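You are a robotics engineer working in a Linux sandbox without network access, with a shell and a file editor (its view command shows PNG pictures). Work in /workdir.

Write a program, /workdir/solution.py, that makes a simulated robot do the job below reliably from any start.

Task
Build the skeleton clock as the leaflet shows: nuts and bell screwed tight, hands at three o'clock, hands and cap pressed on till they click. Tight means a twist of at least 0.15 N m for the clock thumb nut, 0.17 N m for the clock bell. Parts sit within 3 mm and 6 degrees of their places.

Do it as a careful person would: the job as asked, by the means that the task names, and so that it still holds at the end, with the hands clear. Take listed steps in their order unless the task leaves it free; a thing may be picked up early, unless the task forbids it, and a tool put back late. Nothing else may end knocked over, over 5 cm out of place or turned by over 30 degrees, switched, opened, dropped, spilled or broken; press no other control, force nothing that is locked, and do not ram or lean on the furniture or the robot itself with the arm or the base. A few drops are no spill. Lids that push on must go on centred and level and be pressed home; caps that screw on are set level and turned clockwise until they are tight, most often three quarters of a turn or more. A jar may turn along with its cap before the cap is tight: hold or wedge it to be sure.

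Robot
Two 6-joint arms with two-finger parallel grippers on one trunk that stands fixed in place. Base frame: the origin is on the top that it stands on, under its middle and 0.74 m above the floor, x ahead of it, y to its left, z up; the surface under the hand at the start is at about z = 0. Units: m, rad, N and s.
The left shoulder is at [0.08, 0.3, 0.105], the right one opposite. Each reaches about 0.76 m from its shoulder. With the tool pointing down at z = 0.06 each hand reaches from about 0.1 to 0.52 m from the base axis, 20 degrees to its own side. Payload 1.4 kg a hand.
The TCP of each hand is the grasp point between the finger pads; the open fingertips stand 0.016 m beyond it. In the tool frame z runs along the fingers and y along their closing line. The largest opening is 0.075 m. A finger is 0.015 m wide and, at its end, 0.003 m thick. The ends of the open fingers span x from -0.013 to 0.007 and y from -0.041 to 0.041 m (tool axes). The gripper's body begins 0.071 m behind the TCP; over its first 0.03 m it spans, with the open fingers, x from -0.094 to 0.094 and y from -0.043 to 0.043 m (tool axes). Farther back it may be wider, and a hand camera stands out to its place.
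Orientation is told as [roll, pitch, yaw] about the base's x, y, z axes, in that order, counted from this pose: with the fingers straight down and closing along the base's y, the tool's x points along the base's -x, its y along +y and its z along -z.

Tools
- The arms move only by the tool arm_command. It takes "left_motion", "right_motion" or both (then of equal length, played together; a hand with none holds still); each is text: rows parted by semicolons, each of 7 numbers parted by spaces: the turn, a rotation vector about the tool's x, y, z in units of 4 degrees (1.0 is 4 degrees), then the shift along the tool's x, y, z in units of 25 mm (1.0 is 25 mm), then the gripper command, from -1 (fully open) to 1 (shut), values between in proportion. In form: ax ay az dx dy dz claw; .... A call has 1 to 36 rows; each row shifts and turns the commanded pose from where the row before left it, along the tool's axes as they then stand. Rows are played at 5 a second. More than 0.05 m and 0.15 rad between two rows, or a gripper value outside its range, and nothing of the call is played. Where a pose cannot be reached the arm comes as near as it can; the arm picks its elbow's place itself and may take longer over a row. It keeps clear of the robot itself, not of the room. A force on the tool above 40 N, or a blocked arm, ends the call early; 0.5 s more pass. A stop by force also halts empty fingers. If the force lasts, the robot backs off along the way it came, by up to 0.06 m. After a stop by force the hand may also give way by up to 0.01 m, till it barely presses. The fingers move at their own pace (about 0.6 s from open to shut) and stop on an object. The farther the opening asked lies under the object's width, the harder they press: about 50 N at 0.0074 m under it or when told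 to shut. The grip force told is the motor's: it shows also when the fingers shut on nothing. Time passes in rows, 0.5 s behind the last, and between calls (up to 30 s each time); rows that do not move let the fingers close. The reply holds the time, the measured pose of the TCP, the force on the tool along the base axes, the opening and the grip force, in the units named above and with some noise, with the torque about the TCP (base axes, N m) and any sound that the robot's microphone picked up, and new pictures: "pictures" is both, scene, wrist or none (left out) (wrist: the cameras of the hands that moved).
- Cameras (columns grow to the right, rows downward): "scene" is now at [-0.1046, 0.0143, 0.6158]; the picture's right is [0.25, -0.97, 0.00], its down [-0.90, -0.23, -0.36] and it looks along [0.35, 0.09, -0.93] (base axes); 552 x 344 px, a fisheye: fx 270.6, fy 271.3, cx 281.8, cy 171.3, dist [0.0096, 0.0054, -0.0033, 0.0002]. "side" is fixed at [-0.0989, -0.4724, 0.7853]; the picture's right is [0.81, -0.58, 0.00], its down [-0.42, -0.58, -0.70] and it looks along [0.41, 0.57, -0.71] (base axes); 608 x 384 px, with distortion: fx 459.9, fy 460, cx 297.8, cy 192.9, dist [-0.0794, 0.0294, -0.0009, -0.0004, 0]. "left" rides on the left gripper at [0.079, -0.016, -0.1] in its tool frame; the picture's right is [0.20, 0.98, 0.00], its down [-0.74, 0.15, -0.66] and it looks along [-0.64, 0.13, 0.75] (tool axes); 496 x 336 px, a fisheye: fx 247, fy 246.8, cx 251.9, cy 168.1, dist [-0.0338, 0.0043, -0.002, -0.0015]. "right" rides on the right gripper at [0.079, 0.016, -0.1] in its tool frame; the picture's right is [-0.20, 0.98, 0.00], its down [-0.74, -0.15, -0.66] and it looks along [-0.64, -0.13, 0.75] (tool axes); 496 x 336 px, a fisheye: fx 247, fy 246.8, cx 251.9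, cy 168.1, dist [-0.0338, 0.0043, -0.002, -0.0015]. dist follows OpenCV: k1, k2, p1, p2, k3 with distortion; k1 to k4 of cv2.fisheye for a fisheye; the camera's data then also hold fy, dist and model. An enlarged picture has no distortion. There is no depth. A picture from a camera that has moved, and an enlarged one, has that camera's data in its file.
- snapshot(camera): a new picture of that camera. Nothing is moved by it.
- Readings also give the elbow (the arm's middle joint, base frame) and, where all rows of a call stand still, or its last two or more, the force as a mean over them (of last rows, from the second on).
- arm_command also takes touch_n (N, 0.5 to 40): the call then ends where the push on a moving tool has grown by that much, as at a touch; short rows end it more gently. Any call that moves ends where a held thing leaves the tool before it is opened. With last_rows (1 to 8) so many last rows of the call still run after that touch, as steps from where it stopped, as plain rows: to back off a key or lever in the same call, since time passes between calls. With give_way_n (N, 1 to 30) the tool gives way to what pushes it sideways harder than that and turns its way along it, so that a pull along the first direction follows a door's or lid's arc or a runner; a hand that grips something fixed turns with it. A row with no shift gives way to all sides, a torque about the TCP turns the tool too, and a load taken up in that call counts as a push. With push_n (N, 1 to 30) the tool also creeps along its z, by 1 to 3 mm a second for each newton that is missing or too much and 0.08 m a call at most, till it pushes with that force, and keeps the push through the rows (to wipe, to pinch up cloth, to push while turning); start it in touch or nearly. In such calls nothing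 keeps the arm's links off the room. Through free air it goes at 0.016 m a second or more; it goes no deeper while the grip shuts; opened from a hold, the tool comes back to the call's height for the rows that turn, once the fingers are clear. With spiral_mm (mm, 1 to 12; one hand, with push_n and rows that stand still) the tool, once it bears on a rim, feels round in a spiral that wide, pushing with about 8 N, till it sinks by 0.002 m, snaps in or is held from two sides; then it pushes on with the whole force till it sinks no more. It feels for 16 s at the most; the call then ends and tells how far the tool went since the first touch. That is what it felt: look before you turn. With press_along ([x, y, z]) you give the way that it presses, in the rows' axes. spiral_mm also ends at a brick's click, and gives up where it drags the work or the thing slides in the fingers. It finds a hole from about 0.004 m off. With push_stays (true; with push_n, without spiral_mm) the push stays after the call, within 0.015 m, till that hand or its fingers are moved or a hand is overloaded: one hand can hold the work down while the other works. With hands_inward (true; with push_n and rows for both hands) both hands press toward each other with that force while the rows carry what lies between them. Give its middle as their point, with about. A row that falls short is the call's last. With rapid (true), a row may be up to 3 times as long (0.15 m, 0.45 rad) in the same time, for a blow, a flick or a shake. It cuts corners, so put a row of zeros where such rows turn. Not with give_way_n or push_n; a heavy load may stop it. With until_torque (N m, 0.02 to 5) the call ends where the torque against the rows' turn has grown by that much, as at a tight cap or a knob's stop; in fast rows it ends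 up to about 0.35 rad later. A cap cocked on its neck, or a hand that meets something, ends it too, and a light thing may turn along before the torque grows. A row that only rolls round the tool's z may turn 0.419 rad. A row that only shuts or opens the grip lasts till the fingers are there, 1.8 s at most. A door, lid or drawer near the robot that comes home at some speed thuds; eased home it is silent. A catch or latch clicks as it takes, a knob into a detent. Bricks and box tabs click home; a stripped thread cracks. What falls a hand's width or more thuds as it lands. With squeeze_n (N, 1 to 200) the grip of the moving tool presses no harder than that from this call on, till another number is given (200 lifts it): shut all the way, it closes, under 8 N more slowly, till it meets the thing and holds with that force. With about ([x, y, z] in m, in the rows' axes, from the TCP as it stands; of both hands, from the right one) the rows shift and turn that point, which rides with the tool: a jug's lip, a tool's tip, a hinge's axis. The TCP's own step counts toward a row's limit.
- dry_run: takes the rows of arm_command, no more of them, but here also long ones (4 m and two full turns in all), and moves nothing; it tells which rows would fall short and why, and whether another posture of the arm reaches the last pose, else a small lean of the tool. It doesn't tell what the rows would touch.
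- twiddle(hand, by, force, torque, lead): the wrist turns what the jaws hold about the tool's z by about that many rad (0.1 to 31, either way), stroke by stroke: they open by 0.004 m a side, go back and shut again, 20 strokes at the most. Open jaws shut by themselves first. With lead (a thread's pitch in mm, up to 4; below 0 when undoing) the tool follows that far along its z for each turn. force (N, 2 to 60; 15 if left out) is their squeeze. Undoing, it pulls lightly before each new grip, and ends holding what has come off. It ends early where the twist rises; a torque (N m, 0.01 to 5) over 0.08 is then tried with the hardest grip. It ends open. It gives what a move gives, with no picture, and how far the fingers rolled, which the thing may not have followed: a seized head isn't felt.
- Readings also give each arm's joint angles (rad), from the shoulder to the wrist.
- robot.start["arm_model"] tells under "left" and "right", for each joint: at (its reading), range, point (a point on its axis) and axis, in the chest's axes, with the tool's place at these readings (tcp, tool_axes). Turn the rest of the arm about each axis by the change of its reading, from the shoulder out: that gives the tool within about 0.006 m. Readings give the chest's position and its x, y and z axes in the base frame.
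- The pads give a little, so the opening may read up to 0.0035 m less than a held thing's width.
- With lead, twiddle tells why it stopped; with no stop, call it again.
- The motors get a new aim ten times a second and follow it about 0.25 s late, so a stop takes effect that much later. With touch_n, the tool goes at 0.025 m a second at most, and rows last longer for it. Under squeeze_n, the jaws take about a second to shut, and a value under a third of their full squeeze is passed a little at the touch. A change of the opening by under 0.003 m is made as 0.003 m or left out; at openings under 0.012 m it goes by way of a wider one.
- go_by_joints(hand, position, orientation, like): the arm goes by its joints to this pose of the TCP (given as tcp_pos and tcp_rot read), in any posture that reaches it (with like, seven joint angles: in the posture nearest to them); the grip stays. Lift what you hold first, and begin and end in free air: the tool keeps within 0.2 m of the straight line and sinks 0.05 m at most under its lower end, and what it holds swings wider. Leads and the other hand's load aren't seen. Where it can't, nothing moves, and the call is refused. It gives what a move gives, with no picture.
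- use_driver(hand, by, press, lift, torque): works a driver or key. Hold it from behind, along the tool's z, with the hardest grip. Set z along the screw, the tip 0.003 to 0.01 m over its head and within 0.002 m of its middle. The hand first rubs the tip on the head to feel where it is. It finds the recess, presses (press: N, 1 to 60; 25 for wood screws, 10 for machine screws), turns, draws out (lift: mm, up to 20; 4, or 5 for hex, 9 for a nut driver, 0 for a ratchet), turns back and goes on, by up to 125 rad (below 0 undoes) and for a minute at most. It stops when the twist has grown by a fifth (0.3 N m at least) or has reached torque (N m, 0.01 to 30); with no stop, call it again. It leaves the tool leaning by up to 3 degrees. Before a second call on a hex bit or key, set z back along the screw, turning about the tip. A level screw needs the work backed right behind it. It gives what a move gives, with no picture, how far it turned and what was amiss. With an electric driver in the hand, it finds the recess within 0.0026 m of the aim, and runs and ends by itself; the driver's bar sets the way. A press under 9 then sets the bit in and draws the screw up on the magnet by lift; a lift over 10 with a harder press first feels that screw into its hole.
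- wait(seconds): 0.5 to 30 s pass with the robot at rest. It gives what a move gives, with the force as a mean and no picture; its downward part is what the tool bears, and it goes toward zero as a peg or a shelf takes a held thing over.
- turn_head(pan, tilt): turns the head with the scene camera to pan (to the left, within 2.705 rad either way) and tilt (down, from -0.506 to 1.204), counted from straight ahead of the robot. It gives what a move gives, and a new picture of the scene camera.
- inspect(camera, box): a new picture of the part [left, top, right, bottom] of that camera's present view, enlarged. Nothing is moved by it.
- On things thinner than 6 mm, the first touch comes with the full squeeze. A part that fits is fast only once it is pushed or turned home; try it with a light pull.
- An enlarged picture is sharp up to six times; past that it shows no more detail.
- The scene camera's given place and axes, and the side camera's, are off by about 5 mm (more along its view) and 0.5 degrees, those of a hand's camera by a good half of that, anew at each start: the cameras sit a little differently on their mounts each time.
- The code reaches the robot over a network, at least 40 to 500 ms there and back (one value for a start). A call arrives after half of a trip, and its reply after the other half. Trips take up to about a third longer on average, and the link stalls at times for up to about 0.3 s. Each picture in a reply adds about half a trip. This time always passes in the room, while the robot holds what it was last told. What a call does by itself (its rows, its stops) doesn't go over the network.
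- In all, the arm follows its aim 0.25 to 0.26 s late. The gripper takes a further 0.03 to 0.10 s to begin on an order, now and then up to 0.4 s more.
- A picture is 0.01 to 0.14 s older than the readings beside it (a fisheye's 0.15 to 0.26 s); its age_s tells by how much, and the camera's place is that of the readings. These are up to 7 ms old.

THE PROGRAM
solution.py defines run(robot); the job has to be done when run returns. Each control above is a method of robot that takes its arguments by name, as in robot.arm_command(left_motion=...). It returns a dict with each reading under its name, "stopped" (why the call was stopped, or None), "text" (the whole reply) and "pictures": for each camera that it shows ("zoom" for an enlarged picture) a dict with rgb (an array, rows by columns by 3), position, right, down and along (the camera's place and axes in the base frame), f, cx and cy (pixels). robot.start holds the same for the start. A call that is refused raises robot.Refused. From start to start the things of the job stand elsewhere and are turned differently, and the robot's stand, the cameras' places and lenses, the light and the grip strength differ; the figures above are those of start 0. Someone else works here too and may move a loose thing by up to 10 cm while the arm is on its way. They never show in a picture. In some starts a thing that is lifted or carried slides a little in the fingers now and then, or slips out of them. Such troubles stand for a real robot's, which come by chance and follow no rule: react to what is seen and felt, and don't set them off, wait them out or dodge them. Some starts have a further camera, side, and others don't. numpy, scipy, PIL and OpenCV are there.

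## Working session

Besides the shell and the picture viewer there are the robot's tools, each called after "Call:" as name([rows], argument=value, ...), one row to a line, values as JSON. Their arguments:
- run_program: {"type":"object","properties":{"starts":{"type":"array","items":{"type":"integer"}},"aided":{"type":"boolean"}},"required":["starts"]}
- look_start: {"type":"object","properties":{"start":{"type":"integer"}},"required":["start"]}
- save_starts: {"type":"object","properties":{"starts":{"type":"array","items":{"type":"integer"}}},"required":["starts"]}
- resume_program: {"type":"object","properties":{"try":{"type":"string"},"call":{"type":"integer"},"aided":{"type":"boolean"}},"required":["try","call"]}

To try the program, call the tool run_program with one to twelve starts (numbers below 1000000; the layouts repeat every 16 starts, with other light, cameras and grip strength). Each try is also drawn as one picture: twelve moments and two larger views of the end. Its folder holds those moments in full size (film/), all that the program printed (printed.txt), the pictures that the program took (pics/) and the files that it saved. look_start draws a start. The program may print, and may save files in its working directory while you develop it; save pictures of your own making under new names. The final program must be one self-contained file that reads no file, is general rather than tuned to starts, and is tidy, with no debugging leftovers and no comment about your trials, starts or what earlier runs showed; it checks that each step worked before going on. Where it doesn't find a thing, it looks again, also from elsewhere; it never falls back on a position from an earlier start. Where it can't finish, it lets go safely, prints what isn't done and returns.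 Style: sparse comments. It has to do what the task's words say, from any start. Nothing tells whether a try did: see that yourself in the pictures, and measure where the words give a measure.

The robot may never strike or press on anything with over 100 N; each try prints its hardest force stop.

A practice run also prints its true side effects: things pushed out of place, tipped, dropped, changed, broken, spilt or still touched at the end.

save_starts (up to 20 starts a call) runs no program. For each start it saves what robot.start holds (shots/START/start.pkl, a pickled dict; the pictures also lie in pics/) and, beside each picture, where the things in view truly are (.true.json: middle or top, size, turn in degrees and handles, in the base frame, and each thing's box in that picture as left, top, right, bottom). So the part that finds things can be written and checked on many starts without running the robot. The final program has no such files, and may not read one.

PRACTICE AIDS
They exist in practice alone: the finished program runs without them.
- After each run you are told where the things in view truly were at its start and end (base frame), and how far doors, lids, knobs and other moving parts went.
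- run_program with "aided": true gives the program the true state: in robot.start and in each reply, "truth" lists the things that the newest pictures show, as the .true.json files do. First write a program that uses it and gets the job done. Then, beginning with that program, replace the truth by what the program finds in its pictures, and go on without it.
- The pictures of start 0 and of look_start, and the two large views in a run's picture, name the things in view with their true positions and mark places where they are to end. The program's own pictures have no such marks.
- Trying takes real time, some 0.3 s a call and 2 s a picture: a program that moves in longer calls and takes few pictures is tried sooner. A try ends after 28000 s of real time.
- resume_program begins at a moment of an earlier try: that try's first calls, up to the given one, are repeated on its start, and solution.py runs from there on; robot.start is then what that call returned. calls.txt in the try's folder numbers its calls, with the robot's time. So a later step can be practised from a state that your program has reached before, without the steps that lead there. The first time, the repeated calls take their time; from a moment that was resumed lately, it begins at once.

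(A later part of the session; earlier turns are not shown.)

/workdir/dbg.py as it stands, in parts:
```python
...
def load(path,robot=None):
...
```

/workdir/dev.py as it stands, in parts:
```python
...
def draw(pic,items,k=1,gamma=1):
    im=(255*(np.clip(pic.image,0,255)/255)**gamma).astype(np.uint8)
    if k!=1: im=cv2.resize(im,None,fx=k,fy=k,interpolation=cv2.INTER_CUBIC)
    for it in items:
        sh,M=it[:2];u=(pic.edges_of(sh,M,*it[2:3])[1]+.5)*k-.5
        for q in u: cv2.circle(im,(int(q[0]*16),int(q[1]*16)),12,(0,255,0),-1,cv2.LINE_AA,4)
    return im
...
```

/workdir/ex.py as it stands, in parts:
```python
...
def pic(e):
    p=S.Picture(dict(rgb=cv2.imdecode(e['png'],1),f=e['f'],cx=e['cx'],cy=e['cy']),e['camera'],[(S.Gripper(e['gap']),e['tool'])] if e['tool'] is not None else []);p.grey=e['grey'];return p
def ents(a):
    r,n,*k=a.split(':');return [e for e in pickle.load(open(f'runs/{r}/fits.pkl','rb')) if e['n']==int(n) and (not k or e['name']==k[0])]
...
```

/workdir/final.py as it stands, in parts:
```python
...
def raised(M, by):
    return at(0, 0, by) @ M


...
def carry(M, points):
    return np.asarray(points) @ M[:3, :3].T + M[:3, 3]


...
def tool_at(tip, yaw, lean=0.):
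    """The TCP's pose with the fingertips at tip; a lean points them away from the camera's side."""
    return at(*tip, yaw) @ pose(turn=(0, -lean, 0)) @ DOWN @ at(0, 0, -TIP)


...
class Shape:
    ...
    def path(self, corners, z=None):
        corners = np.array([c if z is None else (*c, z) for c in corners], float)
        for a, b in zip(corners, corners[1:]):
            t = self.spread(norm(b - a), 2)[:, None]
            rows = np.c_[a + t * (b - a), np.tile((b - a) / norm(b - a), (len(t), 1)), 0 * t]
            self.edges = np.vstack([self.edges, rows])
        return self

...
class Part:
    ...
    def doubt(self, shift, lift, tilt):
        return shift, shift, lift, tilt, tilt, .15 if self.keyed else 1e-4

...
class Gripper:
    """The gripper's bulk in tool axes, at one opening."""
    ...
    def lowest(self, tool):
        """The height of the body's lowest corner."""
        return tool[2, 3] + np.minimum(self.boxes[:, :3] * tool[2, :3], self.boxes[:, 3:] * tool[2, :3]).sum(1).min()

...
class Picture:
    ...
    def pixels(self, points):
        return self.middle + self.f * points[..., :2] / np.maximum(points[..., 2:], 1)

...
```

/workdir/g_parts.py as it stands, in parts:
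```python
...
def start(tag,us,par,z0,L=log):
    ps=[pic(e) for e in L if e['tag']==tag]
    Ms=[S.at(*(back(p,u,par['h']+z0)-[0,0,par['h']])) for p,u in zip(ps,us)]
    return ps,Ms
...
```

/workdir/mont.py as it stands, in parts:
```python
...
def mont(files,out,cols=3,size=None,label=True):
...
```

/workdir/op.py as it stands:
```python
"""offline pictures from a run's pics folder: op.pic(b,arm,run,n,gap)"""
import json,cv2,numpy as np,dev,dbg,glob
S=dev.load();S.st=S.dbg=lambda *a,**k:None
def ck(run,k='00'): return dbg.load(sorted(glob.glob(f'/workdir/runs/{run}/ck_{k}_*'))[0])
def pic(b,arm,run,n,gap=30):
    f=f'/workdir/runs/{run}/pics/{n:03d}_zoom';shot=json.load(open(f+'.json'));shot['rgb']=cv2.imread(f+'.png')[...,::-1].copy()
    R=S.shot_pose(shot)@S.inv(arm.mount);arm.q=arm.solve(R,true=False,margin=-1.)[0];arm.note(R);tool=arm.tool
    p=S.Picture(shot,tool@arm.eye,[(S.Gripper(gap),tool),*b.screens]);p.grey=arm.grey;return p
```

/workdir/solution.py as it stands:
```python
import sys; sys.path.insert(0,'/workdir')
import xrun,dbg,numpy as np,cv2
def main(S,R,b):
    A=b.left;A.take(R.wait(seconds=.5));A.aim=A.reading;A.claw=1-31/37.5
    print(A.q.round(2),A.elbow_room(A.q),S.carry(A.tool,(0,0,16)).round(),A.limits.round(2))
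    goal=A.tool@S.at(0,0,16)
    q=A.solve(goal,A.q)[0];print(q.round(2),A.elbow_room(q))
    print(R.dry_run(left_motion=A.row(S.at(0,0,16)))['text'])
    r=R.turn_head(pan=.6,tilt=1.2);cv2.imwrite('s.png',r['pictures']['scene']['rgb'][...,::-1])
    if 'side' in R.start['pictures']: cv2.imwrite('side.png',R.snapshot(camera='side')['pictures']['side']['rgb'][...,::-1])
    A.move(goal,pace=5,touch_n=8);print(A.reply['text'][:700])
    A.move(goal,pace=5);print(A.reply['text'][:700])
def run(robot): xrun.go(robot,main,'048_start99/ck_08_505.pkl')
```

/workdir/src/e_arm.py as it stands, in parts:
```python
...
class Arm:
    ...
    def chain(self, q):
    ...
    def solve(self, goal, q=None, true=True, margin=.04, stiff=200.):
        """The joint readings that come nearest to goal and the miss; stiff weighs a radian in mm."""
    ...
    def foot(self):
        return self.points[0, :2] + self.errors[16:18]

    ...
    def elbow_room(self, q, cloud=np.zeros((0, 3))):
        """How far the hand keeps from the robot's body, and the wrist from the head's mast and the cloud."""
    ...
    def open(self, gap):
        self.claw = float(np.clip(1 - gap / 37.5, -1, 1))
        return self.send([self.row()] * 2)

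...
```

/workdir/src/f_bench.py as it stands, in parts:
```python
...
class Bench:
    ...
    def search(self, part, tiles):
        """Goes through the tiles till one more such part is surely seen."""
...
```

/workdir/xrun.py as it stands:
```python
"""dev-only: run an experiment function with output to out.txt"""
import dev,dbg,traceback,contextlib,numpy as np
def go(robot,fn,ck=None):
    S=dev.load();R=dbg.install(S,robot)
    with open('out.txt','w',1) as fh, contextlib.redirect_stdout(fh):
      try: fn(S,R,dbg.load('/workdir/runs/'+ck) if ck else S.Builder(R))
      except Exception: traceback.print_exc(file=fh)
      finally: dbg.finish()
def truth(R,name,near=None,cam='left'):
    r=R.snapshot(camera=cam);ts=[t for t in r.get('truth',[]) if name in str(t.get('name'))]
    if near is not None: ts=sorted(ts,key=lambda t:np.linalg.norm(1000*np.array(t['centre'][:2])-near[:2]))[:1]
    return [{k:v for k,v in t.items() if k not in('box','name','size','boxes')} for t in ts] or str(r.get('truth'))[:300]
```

View /workdir/runs/049_start99/s.png

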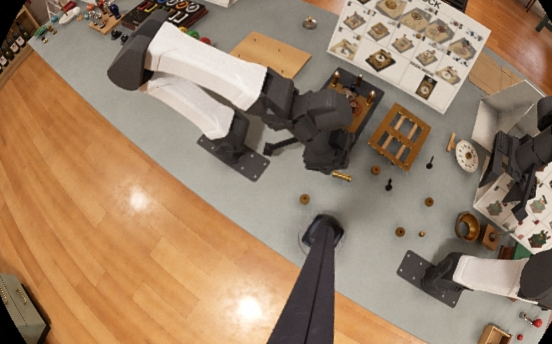

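```bash
cd /workdir && cat > x2.py <<'E'
import sys; sys.path.insert(0,'/workdir')
import xrun,dbg,numpy as np,pickle
def main(S,R,b):
    out=[];rng=np.random.default_rng(int(abs(R.start['right_tcp_pos'][0])*1e5))
    for arm in b.left,b.right:
      n=0
      while n<450:
        s=np.sign(arm.foot[1]);bearing=s*rng.uniform(-1.9,1.9);r=rng.uniform(70,340);z=rng.choice([rng.uniform(3,45),rng.uniform(3,150)]);lean=rng.uniform(-1,1);h=rng.uniform(-2.3,2.3)*rng.choice([.4,1])
        p=S.carry(S.at(*arm.foot,z,bearing),(r,0,0));tool=S.tool_at(p,bearing+h,lean)
        if S.Gripper(30).lowest(tool)<4 or p[0]<-70: continue
        q,miss=arm.solve(tool,margin=.07)
        if miss>.5: continue
        er=arm.elbow_room(q)
        if er<-8 or er>75 and rng.random()<.9: continue
        far=S.tool_at(S.carry(S.at(*arm.foot,z+70,bearing*.8),(260,0,0)),bearing+h,lean*.5)
        poses=[arm.aim,far,S.raised(tool,40),tool]
        try: t=R.dry_run(**{arm.side+'_motion':'; '.join(arm.row(S.inv(A)@B) for A,B in zip(poses,poses[1:]))})['text']
        except R.Refused as e: continue
        out.append((arm.side,bearing,r,z,lean,h,er,'every row is in reach' in t,q,t));n+=1
    pickle.dump(out,open('dry.pkl','wb'));print(len(out),sum(o[7] for o in out))
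def run(robot): xrun.go(robot,main)
E
cp x2.py solution.py
```

```text
(no output)
```

Call:
run_program(starts=[0,1])

```text
start 0: the program ran to its end; ended at 393 s after 900 calls; force stops 0; side effects: none; picture: runs/050_start0/film.png
truly, at the start (base frame, m): spring barrel middle [0.433, 0.533, 0.008], turned -98.0 degrees; large brass wheel middle [0.451, 0.261, 0.017], turned -78.0 degrees; copper wheel middle [0.313, 0.51, 0.019], turned 5.0 degrees; steel escape wheel middle [0.487, 0.342, 0.021], turned 39.0 degrees; blue anchor middle [0.357, 0.374, 0.031], turned -57.0 degrees; clock pillar middle [0.568, 0.379, 0.022], turned -91.0 degrees; clock pillar middle [0.123, 0.189, 0.022], turned -168.0 degrees; clock pillar middle [0.301, 0.44, 0.032], turned 16.0 degrees; clock pillar middle [0.325, 0.243, 0.022], turned 53.0 degrees; front plate middle [0.399, -0.049, 0.014], turned -88.0 degrees; enamel clock face middle [0.44, -0.238, 0.015], turned -83.0 degrees; clock thumb nut middle [0.234, -0.008, 0.007], turned -46.0 degrees; clock thumb nut middle [0.255, -0.058, 0.007], turned -97.0 degrees; clock thumb nut middle [0.149, -0.14, 0.007], turned 91.0 degrees; clock thumb nut middle [0.196, -0.174, 0.007], turned 27.0 degrees; short hour hand middle [0.217, -0.106, 0.005], turned -90.0 degrees
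truly, at the end (base frame, m): spring barrel middle [0.433, 0.533, 0.008], turned -98.0 degrees; large brass wheel middle [0.451, 0.261, 0.017], turned -78.0 degrees; copper wheel middle [0.313, 0.51, 0.019], turned 5.0 degrees; steel escape wheel middle [0.487, 0.342, 0.021], turned 39.0 degrees; blue anchor middle [0.357, 0.374, 0.031], turned -57.0 degrees; clock pillar middle [0.568, 0.379, 0.022], turned -91.0 degrees; clock pillar middle [0.123, 0.189, 0.022], turned -168.0 degrees; clock pillar middle [0.301, 0.44, 0.032], turned 16.0 degrees; clock pillar middle [0.325, 0.243, 0.022], turned 53.0 degrees; front plate middle [0.399, -0.049, 0.014], turned -88.0 degrees; enamel clock face middle [0.44, -0.238, 0.015], turned -83.0 degrees; clock thumb nut middle [0.234, -0.008, 0.007], turned -46.0 degrees; clock thumb nut middle [0.255, -0.058, 0.007], turned -97.0 degrees; clock thumb nut middle [0.149, -0.14, 0.007], turned 91.0 degrees; clock thumb nut middle [0.196, -0.174, 0.007], turned 27.0 degrees; short hour hand middle [0.217, -0.106, 0.005], turned -90.0 degrees

start 1: the program ran to its end; ended at 166 s after 900 calls; force stops 0; side effects: none; picture: runs/050_start1/film.png
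truly, at the start (base frame, m): spring barrel middle [0.391, 0.449, 0.018], turned -68.0 degrees; large brass wheel middle [0.473, 0.346, 0.017], turned 117.0 degrees; copper wheel middle [0.5, 0.552, 0.019], turned 25.0 degrees; steel escape wheel middle [0.056, 0.441, 0.021], turned -34.0 degrees; blue anchor middle [0.274, 0.414, 0.031], turned -64.0 degrees; clock pillar middle [0.417, 0.523, 0.032], turned -146.0 degrees; clock pillar middle [0.462, 0.42, 0.022], turned -85.0 degrees; clock pillar middle [0.133, 0.589, 0.022], turned -105.0 degrees; clock pillar middle [0.357, 0.346, 0.032], turned -78.0 degrees; front plate middle [0.405, -0.009, 0.014], turned -80.0 degrees; enamel clock face middle [0.43, -0.199, 0.015], turned -102.0 degrees; clock thumb nut middle [0.159, 0.108, 0.007], turned 180.0 degrees; clock thumb nut middle [0.146, 0.01, 0.007], turned -115.0 degrees; clock thumb nut middle [0.154, -0.037, 0.007], turned 11.0 degrees; clock thumb nut middle [0.24, -0.042, 0.007], turned -111.0 degrees; short hour hand middle [0.236, -0.18, 0.005], turned -76.0 degrees
truly, at the end (base frame, m): spring barrel middle [0.391, 0.449, 0.018], turned -68.0 degrees; large brass wheel middle [0.473, 0.346, 0.017], turned 117.0 degrees; copper wheel middle [0.5, 0.552, 0.019], turned 25.0 degrees; steel escape wheel middle [0.056, 0.441, 0.021], turned -34.0 degrees; blue anchor middle [0.274, 0.414, 0.031], turned -64.0 degrees; clock pillar middle [0.417, 0.523, 0.032], turned -146.0 degrees; clock pillar middle [0.462, 0.42, 0.022], turned -85.0 degrees; clock pillar middle [0.133, 0.589, 0.022], turned -105.0 degrees; clock pillar middle [0.357, 0.346, 0.032], turned -78.0 degrees; front plate middle [0.405, -0.009, 0.014], turned -80.0 degrees;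 enamel clock face middle [0.43, -0.199, 0.015], turned -102.0 degrees; clock thumb nut middle [0.159, 0.108, 0.007], turned 180.0 degrees; clock thumb nut middle [0.146, 0.01, 0.007], turned -115.0 degrees; clock thumb nut middle [0.154, -0.037, 0.007], turned 11.0 degrees; clock thumb nut middle [0.24, -0.042, 0.007], turned -111.0 degrees; short hour hand middle [0.236, -0.18, 0.005], turned -76.0 degrees
```

```bash
cd /workdir && export OMP_NUM_THREADS=1 OPENBLAS_NUM_THREADS=1 && cat > a13.py <<'E'
import op,numpy as np,pickle,re,collections
S=op.S;b=op.ck('048_start99','08')
D=sum((pickle.load(open(f'runs/050_start{k}/dry.pkl','rb')) for k in (0,1)),[])
c=collections.Counter(re.sub(r'[-\d.]+','#',d[9])[:230] for d in D)
for k,v in c.most_common(14): print(v,k)
E
python a13.py
```

```text
1352 every row is in reach
65 right hand would fall short: row #, # (row #: joint # at its end (# is at the shoulder); short by # m and # rad; another posture of the arm reaches the last pose)
59 left hand would fall short: row #, # (row #: joint # at its end (# is at the shoulder); short by # m and # rad; another posture of the arm reaches the last pose)
59 left hand would fall short: row # (row #: joint # at its end (# is at the shoulder); short by # m and # rad; another posture of the arm reaches the last pose)
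46 right hand would fall short: row # (row #: joint # at its end (# is at the shoulder); short by # m and # rad; another posture of the arm reaches the last pose)
35 right hand would fall short: row # (row #: the arm would meet the robot's body; short by # m and # rad; no clear posture reaches the last pose from here; it does with the tool turned by [#, #, #] rad about the base axes)
33 left hand would fall short: row # (row #: the arm would meet the robot's body; short by # m and # rad; no clear posture reaches the last pose from here; it does with the tool turned by [#, #, #] rad about the base axes)
21 right hand would fall short: row #, # (row #: the arm would meet the robot's body; short by # m and # rad; no clear posture reaches the last pose from here; it does with the tool turned by [#, #, #] rad about the base axes)
19 left hand would fall short: row # (row #: the arm would meet the robot's body; short by # m and # rad; no clear posture reaches the last pose from here)
18 left hand would fall short: row #, #, # (row #: joint # at its end (# is at the shoulder); short by # m and # rad; another posture of the arm reaches the last pose)
16 left hand would fall short: row #, # (row #: the arm would meet the robot's body; short by # m and # rad; no clear posture reaches the last pose from here)
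13 right hand would fall short: row #, # (row #: the arm would meet the robot's body; short by # m and # rad; no clear posture reaches the last pose from here)
12 right hand would fall short: row # (row #: the arm would meet the robot's body; short by # m and # rad; no clear posture reaches the last pose from here)
10 left hand would fall short: row #, # (row #: the arm would meet the robot's body; short by # m and # rad; no clear posture reaches the last pose from here; it does with the tool turned by [#, #, #] rad about the base axes)
```

```bash
cd /workdir && export OMP_NUM_THREADS=1 OPENBLAS_NUM_THREADS=1 && cat > a13.py <<'E'
import op,numpy as np,pickle,re,collections
S=op.S;b=op.ck('048_start99','08')
D=sum((pickle.load(open(f'runs/050_start{k}/dry.pkl','rb')) for k in (0,1)),[])
ok=[d for d in D if d[7]];bad=[d for d in D if "robot's body" in d[9] and 'no clear posture' in d[9]]
print(len(ok),len(bad))
for lo,hi in (-9,0),(0,5),(5,10),(10,15),(15,25),(25,40),(40,60),(60,200):
    print(lo,hi,sum(lo<=d[6]<hi for d in ok),sum(lo<=d[6]<hi for d in bad))
for d in sorted(bad,key=lambda d:-d[6])[:45]:
    A=getattr(b,d[0]);M,p,a=A.chain(d[8]);cam=S.carry(M,(80,-16*np.sign(A.foot[1]),-119));back=S.carry(M,(-50,0,-70))
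    print(d[0][0],'er %.0f'%d[6],'r %.0f z %.0f lean %.2f h %.2f'%d[2:6],d[8].round(2),'tip',S.carry(M,(0,0,16)).round(),'cam',cam.round(),re.search(r'short by ([\d.]+)',d[9]).group(1),re.search(r'short: row ([\d, ]+)',d[9]).group(1))
E
python a13.py
```

```text
1352 162
-9 0 21 74
0 5 29 36
5 10 46 18
10 15 46 13
15 25 90 16
25 40 153 3
40 60 967 2
60 200 0 0
l er 48 r 149 z 28 lean -0.50 h 1.18 [0.98 0.1  2.27 1.19 1.28 0.59] tip [ 68. 151.  28.] cam [ 58. 137. 185.] 0.029 3 
l er 45 r 240 z 44 lean 0.90 h 0.31 [ 0.95 -0.78  2.79  0.33  2.01  0.38] tip [245. 148.  44.] cam [ 95. 191.  66.] 0.015 3 
l er 38 r 199 z 24 lean -0.74 h 2.20 [ 0.94 -0.11  2.64  0.82  0.85  1.25] tip [ 14. 107.  24.] cam [ 50. 104. 178.] 0.006 2, 3 
l er 33 r 214 z 10 lean 0.80 h 0.34 [ 0.67 -0.79  2.87  0.36  2.    0.45] tip [257. 218.  10.] cam [104. 210.  46.] 0.037 3 
l er 28 r 227 z 10 lean 0.75 h -0.51 [ 1.47 -0.56  2.75  0.38  1.06 -0.65] tip [15. 77. 10.] cam [101. 202.  54.] 0.027 3 
l er 25 r 198 z 5 lean 0.70 h -0.64 [ 1.46 -0.6   2.74  0.57  0.99 -0.89] tip [ 10. 109.   5.] cam [116. 214.  57.] 0.021 3 
l er 24 r 237 z 13 lean 0.84 h 0.15 [ 1.87 -0.75  2.88  0.19  1.77  0.19] tip [18. 66. 13.] cam [  6. 221.  45.] 0.021 3 
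l er 23 r 129 z 25 lean 0.05 h 0.69 [ 1.6  -0.43  2.49  1.04  1.6   0.55] tip [ 38. 173.  25.] cam [-19. 240. 156.] 0.035 3 
l er 22 r 335 z 13 lean -0.36 h 1.49 [1.31 0.47 1.75 1.06 1.24 1.17] tip [ 47. -35.  13.] cam [ 18. -48. 167.] 0.038 3 
l er 21 r 268 z 17 lean -0.47 h 0.98 [1.24 0.51 1.74 1.27 1.28 0.63] tip [69. 32. 17.] cam [ 52.  24. 174.] 0.036 3 
l er 21 r 133 z 34 lean -0.10 h 1.04 [ 1.42 -0.32  2.42  1.12  1.5   0.72] tip [ 38. 169.  35.] cam [-23. 199. 177.] 0.026 3 
l er 21 r 149 z 33 lean 0.27 h 0.87 [ 1.62 -0.55  2.5   1.01  1.78  0.89] tip [ 58. 151.  33.] cam [-38. 213. 142.] 0.015 3 
r er 19 r 118 z 15 lean -0.69 h 1.15 [-1.19  0.26  2.31  1.2   1.88 -0.39] tip [  28. -414.   15.] cam [  58. -418.  169.] 0.028 2, 3 
l er 19 r 123 z 18 lean -0.67 h -0.89 [-1.11  0.3   2.22  1.25  1.82 -0.32] tip [ 57. 423.  18.] cam [ 84. 425. 174.] 0.008 2, 3 
l er 19 r 110 z 33 lean -0.08 h 0.49 [-1.11 -0.37  2.44  1.14  1.55  0.32] tip [124. 389.  33.] cam [130. 318. 174.] 0.025 3 
l er 19 r 148 z 24 lean 0.19 h -1.32 [-1.58 -0.47  2.5   1.05  1.39 -1.25] tip [ 49. 448.  24.] cam [-44. 400. 142.] 0.037 3 
l er 19 r 107 z 10 lean -0.53 h 0.31 [-1.4   0.2   2.27  1.2   1.5   0.12] tip [ 96. 401.  11.] cam [112. 400. 168.] 0.017 2, 3 
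l er 18 r 124 z 17 lean -0.59 h -0.75 [ 1.41  0.25  2.22  1.24  1.76 -0.29] tip [126. 195.  17.] cam [108. 189. 174.] 0.004 2, 3 
l er 18 r 240 z 5 lean 0.74 h -0.14 [-1.4  -0.6   2.81  0.21  1.43 -0.16] tip [120. 533.   5.] cam [ 78. 388.  51.] 0.033 3 
r er 16 r 213 z 40 lean 0.86 h 0.48 [-1.42 -0.78  2.75  0.54  0.95 -0.67] tip [ 173. -481.   40.] cam [  49. -388.   68.] 0.016 3 
l er 16 r 168 z 5 lean 0.49 h 0.79 [ 1.68 -0.57  2.66  0.79  1.99  0.98] tip [ 83. 134.   5.] cam [-34. 201.  86.] 0.007 3 
r er 15 r 134 z 23 lean -0.80 h -1.70 [0.91 0.19 2.45 1.14 1.06 0.57] tip [  21. -172.   23.] cam [  59. -149.  175.] 0.009 2, 3 
l er 14 r 139 z 21 lean -0.58 h -1.60 [-1.09  0.    2.45  1.11  1.98 -0.72] tip [ 17. 432.  22.] cam [ 29. 419. 178.] 0.007 2, 3 
l er 14 r 100 z 19 lean -0.11 h 0.51 [-1.02 -0.35  2.5   1.1   1.54  0.31] tip [127. 374.  19.] cam [128. 307. 162.] 0.039 3 
r er 14 r 152 z 40 lean -0.88 h -1.91 [0.51 0.15 2.49 1.16 0.93 0.66] tip [  64. -148.   41.] cam [ 119. -152.  188.] 0.026 3 
r er 14 r 164 z 31 lean -0.11 h -0.28 [ 1.56 -0.08  2.25  1.09  1.55  0.2 ] tip [  48. -137.   31.] cam [  19. -196.  174.] 0.005 3 
l er 12 r 112 z 14 lean -0.59 h 0.43 [1.56 0.26 2.22 1.24 1.46 0.16] tip [ 35. 191.  14.] cam [ 21. 179. 171.] 0.087 2, 3 
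r er 12 r 74 z 7 lean -0.57 h -0.73 [0.86 0.11 2.43 1.16 1.44 0.21] tip [  77. -228.    7.] cam [  73. -212.  164.] 0.02 2, 3 
r er 12 r 232 z 9 lean 0.75 h -0.01 [-1.43 -0.69  2.83  0.26  1.58  0.01] tip [  91. -530.    9.] cam [  88. -378.   54.] 0.029 3 
r er 12 r 113 z 16 lean -0.57 h 0.43 [-1.6   0.24  2.23  1.24  1.68 -0.16] tip [  30. -409.   16.] cam [  47. -411.  173.] 0.006 2, 3 
l er 11 r 139 z 52 lean -0.15 h 1.76 [-1.86 -0.48  2.45  1.22  1.43  1.25] tip [ 90. 436.  52.] cam [149. 450. 198.] 0.006 3 
r er 10 r 164 z 41 lean 0.09 h 0.09 [-0.64 -0.32  2.35  1.01  1.56 -0.08] tip [ 191. -400.   41.] cam [ 121. -337.  168.] 0.005 3 
l er 10 r 97 z 44 lean -0.79 h 1.21 [-2.38  0.22  2.32  1.35  1.27  0.32] tip [ 57. 397.  44.] cam [ 24. 425. 196.] 0.004 2, 3 
l er 10 r 181 z 14 lean -0.04 h -0.17 [ 1.49 -0.06  2.28  0.97  1.58 -0.13] tip [ 82. 121.  14.] cam [ 70. 195. 153.] 0.013 3 
r er 10 r 131 z 31 lean 0.22 h -0.51 [ 1.69 -0.61  2.54  1.02  1.67  0.48] tip [  43. -170.   31.] cam [ -12. -264.  146.] 0.03 3 
l er 9 r 143 z 11 lean -0.21 h -0.91 [ 1.63 -0.11  2.39  1.03  1.69 -0.58] tip [ 97. 162.  11.] cam [114. 211. 160.] 0.008 2, 3 
r er 9 r 113 z 13 lean -0.01 h -0.80 [ 1.63 -0.43  2.55  1.03  1.56  0.58] tip [  28. -191.   13.] cam [ -24. -252.  149.] 0.032 2, 3 
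l er 9 r 134 z 18 lean -0.47 h -0.94 [ 1.59  0.11  2.29  1.17  1.79 -0.45] tip [115. 178.  18.] cam [106. 195. 175.] 0.006 2, 3 
r er 8 r 221 z 14 lean 0.78 h -0.13 [ 0.74 -0.81  2.86  0.32  1.73  0.16] tip [ 237. -167.   14.] cam [  97. -228.   53.] 0.004 2, 3 
r er 8 r 190 z 30 lean 0.87 h -0.27 [ 0.93 -1.1   2.87  0.6   2.02  0.43] tip [ 218. -195.   30.] cam [  66. -228.   57.] 0.019 2, 3 
l er 8 r 130 z 10 lean 0.11 h 1.73 [ 0.95 -0.55  2.6   1.09  1.68  1.54] tip [115. 183.  10.] cam [ 45. 117. 136.] 0.015 2, 3 
l er 8 r 143 z 18 lean 0.14 h -1.17 [ 1.95 -0.47  2.53  1.01  1.45 -1.06] tip [ 21. 163.  18.] cam [117. 191. 140.] 0.129 2, 3 
l er 8 r 137 z 21 lean 0.55 h 1.21 [ 1.51 -0.54  2.58  1.14  2.12  1.64] tip [124. 179.  21.] cam [-11. 146.  95.] 0.037 3 
l er 8 r 135 z 22 lean -0.71 h 1.78 [0.22 0.06 2.51 1.11 1.07 0.68] tip [111. 175.  22.] cam [143. 177. 177.] 0.007 2, 3 
r er 7 r 199 z 34 lean 0.35 h -0.02 [-0.43 -0.45  2.47  0.76  1.58  0.02] tip [ 241. -383.   34.] cam [ 138. -315.  133.] 0.012 3 
```

```bash
cd /workdir && export OMP_NUM_THREADS=1 OPENBLAS_NUM_THREADS=1 && cat > a14.py <<'E'
import op,numpy as np,pickle,re
from scipy.optimize import minimize,least_squares
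S=op.S;b=op.ck('048_start99','08')
D=sum((pickle.load(open(f'runs/050_start{k}/dry.pkl','rb')) for k in (0,1)),[])
D=[(d[0],d[8],d[7]) for d in D if d[7] or "robot's body" in d[9] and 'no clear posture' in d[9]]
D+=[('left',d[7],d[6]) for d in pickle.load(open('runs/040_start32/dry.pkl','rb')) if d[6] or "robot's body" in d[8] and 'no clear posture' in d[8]]
D+=[('left',np.array([1.157,-0.529,2.667,0.326,1.513,-0.162]),True),('left',np.array([1.17,-0.46,2.68,0.24,1.52,-0.15]),False)]
T=[];P=[];AX=[];y=np.array([d[2] for d in D])
for s,q,ok in D:
    A=getattr(b,s);M,p,a=A.chain(q);m=np.diag([1,np.sign(A.foot[1]),1,1.])
    T.append(S.inv(m@M@m));P.append(p*m.diagonal()[:3]);AX.append(a*m.diagonal()[:3])
T,P,AX=map(np.array,(T,P,AX));N=len(D);print(N,(~y).sum())
H0=np.array([(-81,-66,-108,15,61,-35),(-78,-37,-250,-7,30,-90),(63,-34,-131,98,-6,-107),(-25,-45,-35,5,45,12)],float)
x0=np.r_[H0.ravel(),24,49,49,37,39,100,10,40,20,60]
def room(x,parts=False):
    H=x[:24].reshape(4,6);r=x[24:];o=np.ones((N,1));foot=P[:,0]*(1,1,0)
    rods=[(o*(0,0,60),o*(-130,0,480),r[0]),(o*(0,0,r[8]),o*(0,0,r[8]+1),r[1]),(foot,foot+(0,0,r[9]),r[2]),(P[:,1]-25*AX[:,1],P[:,1]+25*AX[:,1],r[3]),(P[:,1],P[:,2],r[4]),(foot+(0,-r[5],r[6]),foot+(0,r[5],r[6]),r[7])]
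    t=np.linspace(0,1,12)[None,:,None]
    L=np.concatenate([a[:,None]*(1-t)+c[:,None]*t for a,c,_ in rods],1)
    near=(np.einsum('nij,nkj->nki',T[:,:3,:3],L)+T[:,None,:3,3])[:,:,None]
    d=np.linalg.norm(np.maximum(np.maximum(H[:,:3]-near,near-H[:,3:]),0),axis=3)-np.repeat([k[2] for k in rods],12)[None,:,None]
    if parts: return d.reshape(N,6,12,4).min(2)
    return d.min((1,2))
def res(x):
    e=room(x)*np.where(y,1,-1)
    return np.r_[np.sqrt(np.log1p(np.log1p(np.exp(-np.clip(e,-60,60)/2)))*np.where(y,1,2)),(x-x0)/25]
x=least_squares(res,x0,diff_step=None,x_scale=5,max_nfev=40).x
print(x[:24].reshape(4,6).round(),x[24:].round())
for xx in x0,x:
    e=room(xx)
    print([(lo,int(((e>=lo)&(e<hi)&y).sum()),int(((e>=lo)&(e<hi)&~y).sum())) for lo,hi in ((-99,-10),(-10,-5),(-5,0),(0,3),(3,6),(6,10),(10,15),(15,25),(25,99))])
d=room(x,True)
for i in np.flatnonzero(~y&(e>3)): print('bad',e[i].round(),np.unravel_index(d[i].argmin(),(6,4)),D[i][1].round(2),S.inv(T[i])[:3,3].round())
for i in np.flatnonzero(y&(e<-5)): print('ok',e[i].round(),np.unravel_index(d[i].argmin(),(6,4)),D[i][1].round(2),S.inv(T[i])[:3,3].round())
print(e[-2:])
E
time python a14.py 2>&1 | sed 's/np.int64//g' | head -60
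```

```text
1763 355
[[ -87.  -58.  -99.    3.   57.  -46.]
 [ -78.  -37. -250.  -11.   27.  -90.]
 [  58.  -27. -133.   89.  -16. -114.]
 [ -26.  -35.  -35.    0.   43.   -2.]] [38. 63. 47. 40. 55. 79. 36. 47. 34. 60.]
[(-99, 6, 226), (-10, 7, 49), (-5, 33, 47), (0, 44, 18), (3, 27, 5), (6, 61, 5), (10, 58, 4), (15, 107, 1), (25, 701, 0)]
[(-99, 0, 244), (-10, 9, 51), (-5, 23, 52), (0, 35, 6), (3, 43, 2), (6, 57, 0), (10, 68, 0), (15, 118, 0), (25, 702, 0)]
bad 3.0 ((4), (2)) [-0.43 -0.45  2.47  0.76  1.58  0.02] [236. 380.  49.]
bad 4.0 ((4), (2)) [-0.64 -0.32  2.35  1.01  1.56 -0.08] [189. 399.  57.]
ok -10.0 ((0), (0)) [ 1.72 -0.42  2.58  0.55  1.67  0.22] [35. 91. 23.]
ok -5.0 ((4), (2)) [-0.51  0.12  2.28  1.29  1.7  -0.2 ] [132. 375.  47.]
ok -9.0 ((0), (0)) [ 1.63 -0.23  2.3   0.8   1.47 -0.36] [46. 73. 54.]
ok -6.0 ((5), (3)) [ 0.95 -0.33  2.54  1.17  1.05  1.12] [ 23. 150.  69.]
ok -9.0 ((4), (2)) [ 0.38  0.06  2.31  1.32  1.72 -0.25] [157. 300.  54.]
ok -7.0 ((1), (0)) [ 1.48  0.05  2.16  1.15  1.58 -0.06] [ 80. 132.  44.]
ok -7.0 ((4), (2)) [ 0.67  0.13  2.29  1.3   1.7  -0.19] [153. 264.  48.]
ok -6.0 ((4), (2)) [-0.52 -0.21  2.32  1.21  1.62 -0.26] [157. 378.  60.]
ok -8.0 ((4), (2)) [ 0.47  0.06  2.34  1.26  1.74 -0.29] [159. 296.  45.]
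[1.63 0.1 ]
real	0m49.972s
user	0m44.544s
sys	0m5.359s
```

```bash
cd /workdir && grep -n -B2 -A3 "STOP" runs/048_start8[45]/out.txt runs/048_start9[79]/out.txt runs/047_*/out.txt | cut -c1-300 | head -40; grep -c "no go" runs/048_*/out.txt
```

```text
runs/048_start85/out.txt-6-calibrated right 7 spread 0.77 tips 0.96 [ 0.1 -0.3 -0.2 -0.5  0.9  0.5  0.  -0.1  0.4  0.4  0.  -0.3  0.6 -0.2  0.2  0.6 -0.7  0.5  0.1] [-10.5   7.1   0.5]
runs/048_start85/out.txt-7-   EVENT 156 None stopped in row 10 (right hand): the arm was blocked (forearm on the robot's body [ -25. -165.  146.]
runs/048_start85/out.txt:8:   STOP 0 (130, 130, []) -11.0 q [ 1.81 -0.19  1.97  1.5   1.37  0.44] elbow 30.0 tip [ -33. -152.  129.] goal [ 2.82 -0.01  2.11  1.38  1.34  0.54] least 16 [[0.0668, -0.329, 0.364]]
runs/048_start85/out.txt-9-   no go: stopped in row 10 (right hand): the arm was blocked (forearm on the robot's body); the commanded pose is now the measured one
runs/048_start85/out.txt-10-   0166_examine pillar 0.86/0 [0.5 -0.9 -0.9 -0.0 0.1 0.0] tilt1
runs/048_start85/out.txt-11-   0166_examine pillar 0.86/0 [0.5 -0.9 -0.9 -0.0 0.1 0.0] tilt1
--
runs/047_start80/out.txt-31-   EVENT 210 thud  [397. 519. 184.]
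runs/047_start80/out.txt-32-   EVENT INJECTED drop at row 5 of 43 [396. 509. 165.] None
runs/047_start80/out.txt:33:   STOP (0, 0, None) 17.5 q [-0.55  0.52  0.9   1.46  1.57 -0.25] elbow 57.0 tip [399. 511. 167.] goal [ 0.86 -0.07  2.07  1.09  1.49 -1.5 ] least 57 [[0.189, 0.3791, 0.334]]
runs/047_start80/out.txt-34-Trying again: injected drop.
runs/047_start80/out.txt-35-   0222_examine barrel 1.04/0 [0.8 -1.0 -0.6 0.1 0.4 -0.0] tilt0
runs/047_start80/out.txt-36-   0222_examine barrel 1.04/0 [0.8 -1.0 -0.6 0.1 0.4 -0.0] tilt0
--
runs/047_start80/out.txt-411-   TRUE 618 ck thumb nut [241 -20   7] tilt 0 yaw -46.0
runs/047_start80/out.txt-412-   EVENT INJECTED drop at row 5 of 13 [328.  30.  91.] None
runs/047_start80/out.txt:413:   STOP (75, 75, None) -1.0 q [0.79 0.47 1.28 1.25 1.62 0.27] elbow 57.0 tip [327.  31.  92.] goal [0.63 0.52 1.19 1.29 1.6  0.1 ] least 57 [[0.1581, 0.1999, 0.34]]
runs/047_start80/out.txt-414-Trying again: injected drop.
runs/047_start80/out.txt-415-   0650_examine thumb  0.85/0 [0.3 -0.0 0.9 -1.6 -0.1 0.0] tilt2
runs/047_start80/out.txt-416-   0650_examine thumb  0.85/0 [0.3 -0.0 0.9 -1.6 -0.1 0.0] tilt2
--
runs/047_start80/out.txt-425-   TRUE 665 ck thumb nut [292   1   7] tilt 0 yaw -40.0
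runs/047_start80/out.txt-426-   EVENT INJECTED drop at row 7 of 13 [378.  74.  94.] None
runs/047_start80/out.txt:427:   STOP (75, 75, None) -1.5 q [0.63 0.43 1.33 1.16 1.61 0.1 ] elbow 57.0 tip [378.  75.  94.] goal [0.64 0.44 1.31 1.18 1.61 0.11] least 57 [[0.165, 0.223, 0.345]]
runs/047_start80/out.txt-428-Trying again: injected drop.
runs/047_start80/out.txt-429-   0697_examine thumb  0.85/0 [0.7 -1.7 -1.5 -0.5 2.1 150.1] tilt2
runs/047_start80/out.txt-430-   0697_examine thumb  0.85/0 [0.7 -1.7 -1.5 -0.5 2.1 150.1] tilt2
--
runs/047_start80/out.txt-510-   EVENT 800 thud  [223.  64. 149.]
runs/047_start80/out.txt-511-   EVENT INJECTED drop at row 12 of 20 [226.  70. 130.] None
runs/047_start80/out.txt:512:   STOP (75, 130, None) -3.0 q [ 0.98  0.08  1.63  1.28  1.58 -0.08] elbow 57.0 tip [226.  71. 130.] goal [ 0.97  0.08  1.76  1.14  1.58 -0.08] least 28 [[0.0837, 0.2639, 0.368]]
runs/047_start80/out.txt-513-Trying again: injected drop.
runs/047_start80/out.txt-514-   0812_examine thumb  0.84/0 [-0.3 -0.4 0.0 -0.7 0.1 45.0] tilt2
runs/047_start80/out.txt-515-   0812_examine thumb  0.84/0 [-0.3 -0.4 0.0 -0.7 0.1 45.0] tilt2
--
runs/047_start80/out.txt-523-   0827_hold thumb  0.96/105 [-0.5 0.3 -0.1 -0.2 0.4 -0.0] tilt1
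runs/047_start80/out.txt-524-   EVENT INJECTED drop at row 5 of 19 [199.  51.  99.] None
runs/047_start80/out.txt:525:   STOP (75, 130, None) -1.1 q [ 1.15  0.09  1.74  1.2   1.53 -0.61] elbow 57.0 tip [198.  53. 100.] goal [ 0.97  0.11  1.74  1.17  1.58 -0.08] least 57 [[0.0781, 0.259, 0.3679]]
runs/047_start80/out.txt-526-Trying again: injected drop.
runs/047_start80/out.txt-527-   0843_examine thumb  0.68/0 [-0.3 -0.9 18.0 179.4 -0.0 -0.6] tilt179
runs/048_start84/out.txt:55
runs/048_start85/out.txt:9
runs/048_start97/out.txt:0
runs/048_start99/out.txt:2
```

```bash
cd /workdir && grep -h " entered " runs/04[1-8]_*/out.txt | awk '{print $3}' | sort -n | awk '{h[int($1)]++} END{for(k in h) print k,h[k]}' | sort -n | tr '\n' ';'; echo; for f in runs/04[1-8]_*/out.txt; do awk -v f=$f '/^pick/{p=$3" "$4} / entered /{if($3<6.5&&$3>2.5) {printf "%s %s: %s %s\n",f,p,$1,$3; }}' $f; done | head -50; grep -n -i "warn" -A2 runs/048_start85/printed.txt | head
```

```text
-2 2;-1 1;0 17;1 2;2 8;3 14;4 32;5 21;6 18;7 61;8 93;9 44;10 15;12 1;
runs/041_start48/out.txt brass wheel: 221 6.1
runs/041_start48/out.txt front plate: 520 5.4
runs/041_start48/out.txt thumb nut: 719 5.0
runs/041_start48/out.txt thumb nut: 965 5.1
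runs/041_start48/out.txt thumb nut: 1137 3.2
runs/041_start48/out.txt thumb nut: 1297 5.0
runs/041_start48/out.txt dial [113.: 1903 5.8
runs/041_start53/out.txt thumb nut: 504 5.0
runs/041_start53/out.txt thumb nut: 644 4.3
runs/041_start53/out.txt thumb nut: 760 5.2
runs/041_start53/out.txt thumb nut: 913 4.1
runs/041_start53/out.txt dial [128.: 1191 4.6
runs/041_start53/out.txt minute hand: 1655 4.4
runs/043_start73/out.txt front plate: 695 6.2
runs/043_start74/out.txt front plate: 724 3.2
runs/043_start74/out.txt thumb nut: 757 5.1
runs/043_start74/out.txt thumb nut: 879 4.6
runs/043_start74/out.txt thumb nut: 1001 4.3
runs/043_start74/out.txt thumb nut: 1118 4.0
runs/043_start74/out.txt dial [130.: 1392 5.6
runs/043_start75/out.txt copper wheel: 377 6.0
runs/043_start75/out.txt front plate: 662 2.8
runs/043_start75/out.txt thumb nut: 696 3.8
runs/043_start75/out.txt thumb nut: 815 4.9
runs/043_start75/out.txt thumb nut: 942 5.3
runs/043_start75/out.txt thumb nut: 1176 4.5
runs/043_start75/out.txt dial [128.: 1502 5.8
runs/044_start78/out.txt front plate: 604 6.0
runs/044_start78/out.txt thumb nut: 667 4.5
runs/044_start78/out.txt thumb nut: 794 3.4
runs/044_start78/out.txt thumb nut: 945 4.2
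runs/044_start78/out.txt thumb nut: 1101 3.9
runs/044_start79/out.txt front plate: 592 2.7
runs/044_start79/out.txt thumb nut: 625 4.7
runs/044_start79/out.txt thumb nut: 759 5.0
runs/044_start79/out.txt thumb nut: 877 4.3
runs/044_start79/out.txt thumb nut: 1001 4.0
runs/044_start79/out.txt dial [131.: 1260 5.7
runs/047_start80/out.txt front plate: 580 5.9
runs/047_start80/out.txt front plate: 597 3.1
runs/047_start80/out.txt thumb nut: 723 4.5
runs/047_start80/out.txt thumb nut: 753 4.1
runs/047_start80/out.txt thumb nut: 936 3.5
runs/047_start80/out.txt thumb nut: 1166 4.5
runs/047_start80/out.txt dial [129.: 1373 5.8
runs/047_start82/out.txt front plate: 1107 6.3
runs/047_start82/out.txt front plate: 1118 2.6
runs/047_start82/out.txt thumb nut: 1166 3.9
runs/047_start82/out.txt thumb nut: 1381 4.2
runs/047_start82/out.txt thumb nut: 1444 5.1
1:S:541: RuntimeWarning: divide by zero encountered in divide
```

```bash
cd /workdir && export OMP_NUM_THREADS=1 OPENBLAS_NUM_THREADS=1 && cat ex.py | head -30; grep -n "examine anchor\|locate anchor" runs/0{38,39,41,43,44,47,48}_*/out.txt | awk '$NF!~/tilt[0-9]$/' | awk '{print $1,$2,$4,$NF}' | uniq | head -30
```

```text
"""montage of logged fits: ex.py out run:call[:name] ..."""
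import sys,pickle,dev,cv2,numpy as np,mont
S=dev.load();P={p.name:p for p in S.LOOSE+[S.PLATE]}
def pic(e):
    p=S.Picture(dict(rgb=cv2.imdecode(e['png'],1),f=e['f'],cx=e['cx'],cy=e['cy']),e['camera'],[(S.Gripper(e['gap']),e['tool'])] if e['tool'] is not None else []);p.grey=e['grey'];return p
def ents(a):
    r,n,*k=a.split(':');return [e for e in pickle.load(open(f'runs/{r}/fits.pkl','rb')) if e['n']==int(n) and (not k or e['name']==k[0])]
if __name__=='__main__':
    ims=[]
    for a in sys.argv[3:]:
        for e in ents(a):
            p=pic(e);part=P.get(e['part'])
            im=dev.draw(p,[(part.shape if part else S.base_shape(),e['pose'])],gamma=.75)
            if part and part.reach<30:
                c=p.pixels(S.carry(S.inv(p.camera)@e['pose'],[0,0,part.height/2])).astype(int);h=int((part.reach+12)*p.f/np.linalg.norm(e['pose'][:3,3]-p.camera[:3,3]))
                c=c.clip(h,p.size-h);im=im[max(c[1]-h,0):c[1]+h,max(c[0]-h,0):c[0]+h]
            ims.append(im)
    mont.mont(ims,sys.argv[1],int(sys.argv[2]),260)
runs/043_start74/out.txt:12: 0152_examine 0.62/0 tilt66
runs/043_start74/out.txt:13: 0152_examine 0.62/0 tilt66
runs/043_start74/out.txt:14: 0152_examine 0.62/0 tilt66
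runs/043_start74/out.txt:149: 0309_locate 0.71/326 tilt68
runs/043_start74/out.txt:150: 0313_locate 0.68/296 tilt68
runs/043_start74/out.txt:151: 0317_locate 0.83/225 tilt68
runs/048_start84/out.txt:158: 0378_examine 0.31/0 tilt77
runs/048_start84/out.txt:159: 0378_examine 0.31/0 tilt77
runs/048_start84/out.txt:160: 0378_examine 0.31/0 tilt77
runs/048_start84/out.txt:163: 0455_examine -0.01/0 tilt131
runs/048_start84/out.txt:222: 0718_examine 0.12/0 tilt62
runs/048_start84/out.txt:223: 0718_examine 0.12/0 tilt62
runs/048_start84/out.txt:224: 0718_examine 0.12/0 tilt62
```

```bash
cd /workdir && export OMP_NUM_THREADS=1 OPENBLAS_NUM_THREADS=1 && cat > a15.py <<'E'
import ex,dev,mont,numpy as np,sys
S=ex.S;ims=[]
for a in '048_start84:347:hold','048_start84:338:locate','043_start74:309:locate','043_start74:317:locate','043_start74:152:examine':
  for e in ex.ents(a)[:2]:
    p=ex.pic(e);part=S.ANCHOR;f=S.Fit(part.shape,e['pose'],[p],part.doubt(2,2,.05),1);print(a,round(f.score,2),f.count)
    im=dev.draw(p,[(part.shape,f.pose)],2,.65)
    c=(2*p.pixels(S.carry(S.inv(p.camera)@e['pose'],[-3,0,25]))).astype(int);h=int(2*32*p.f/np.linalg.norm(e['pose'][:3,3]-p.camera[:3,3]))
    ims.append(im[max(c[1]-h,0):c[1]+h,max(c[0]-h,0):c[0]+h])
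mont.mont(ims,'v/a.png',3,480)
E
python a15.py
```

```text
048_start84:347:hold 0.9 259
048_start84:338:locate 0.79 343
043_start74:309:locate 0.71 326
043_start74:317:locate 0.83 225
043_start74:152:examine 0.56 341
043_start74:152:examine 0.71 334
```

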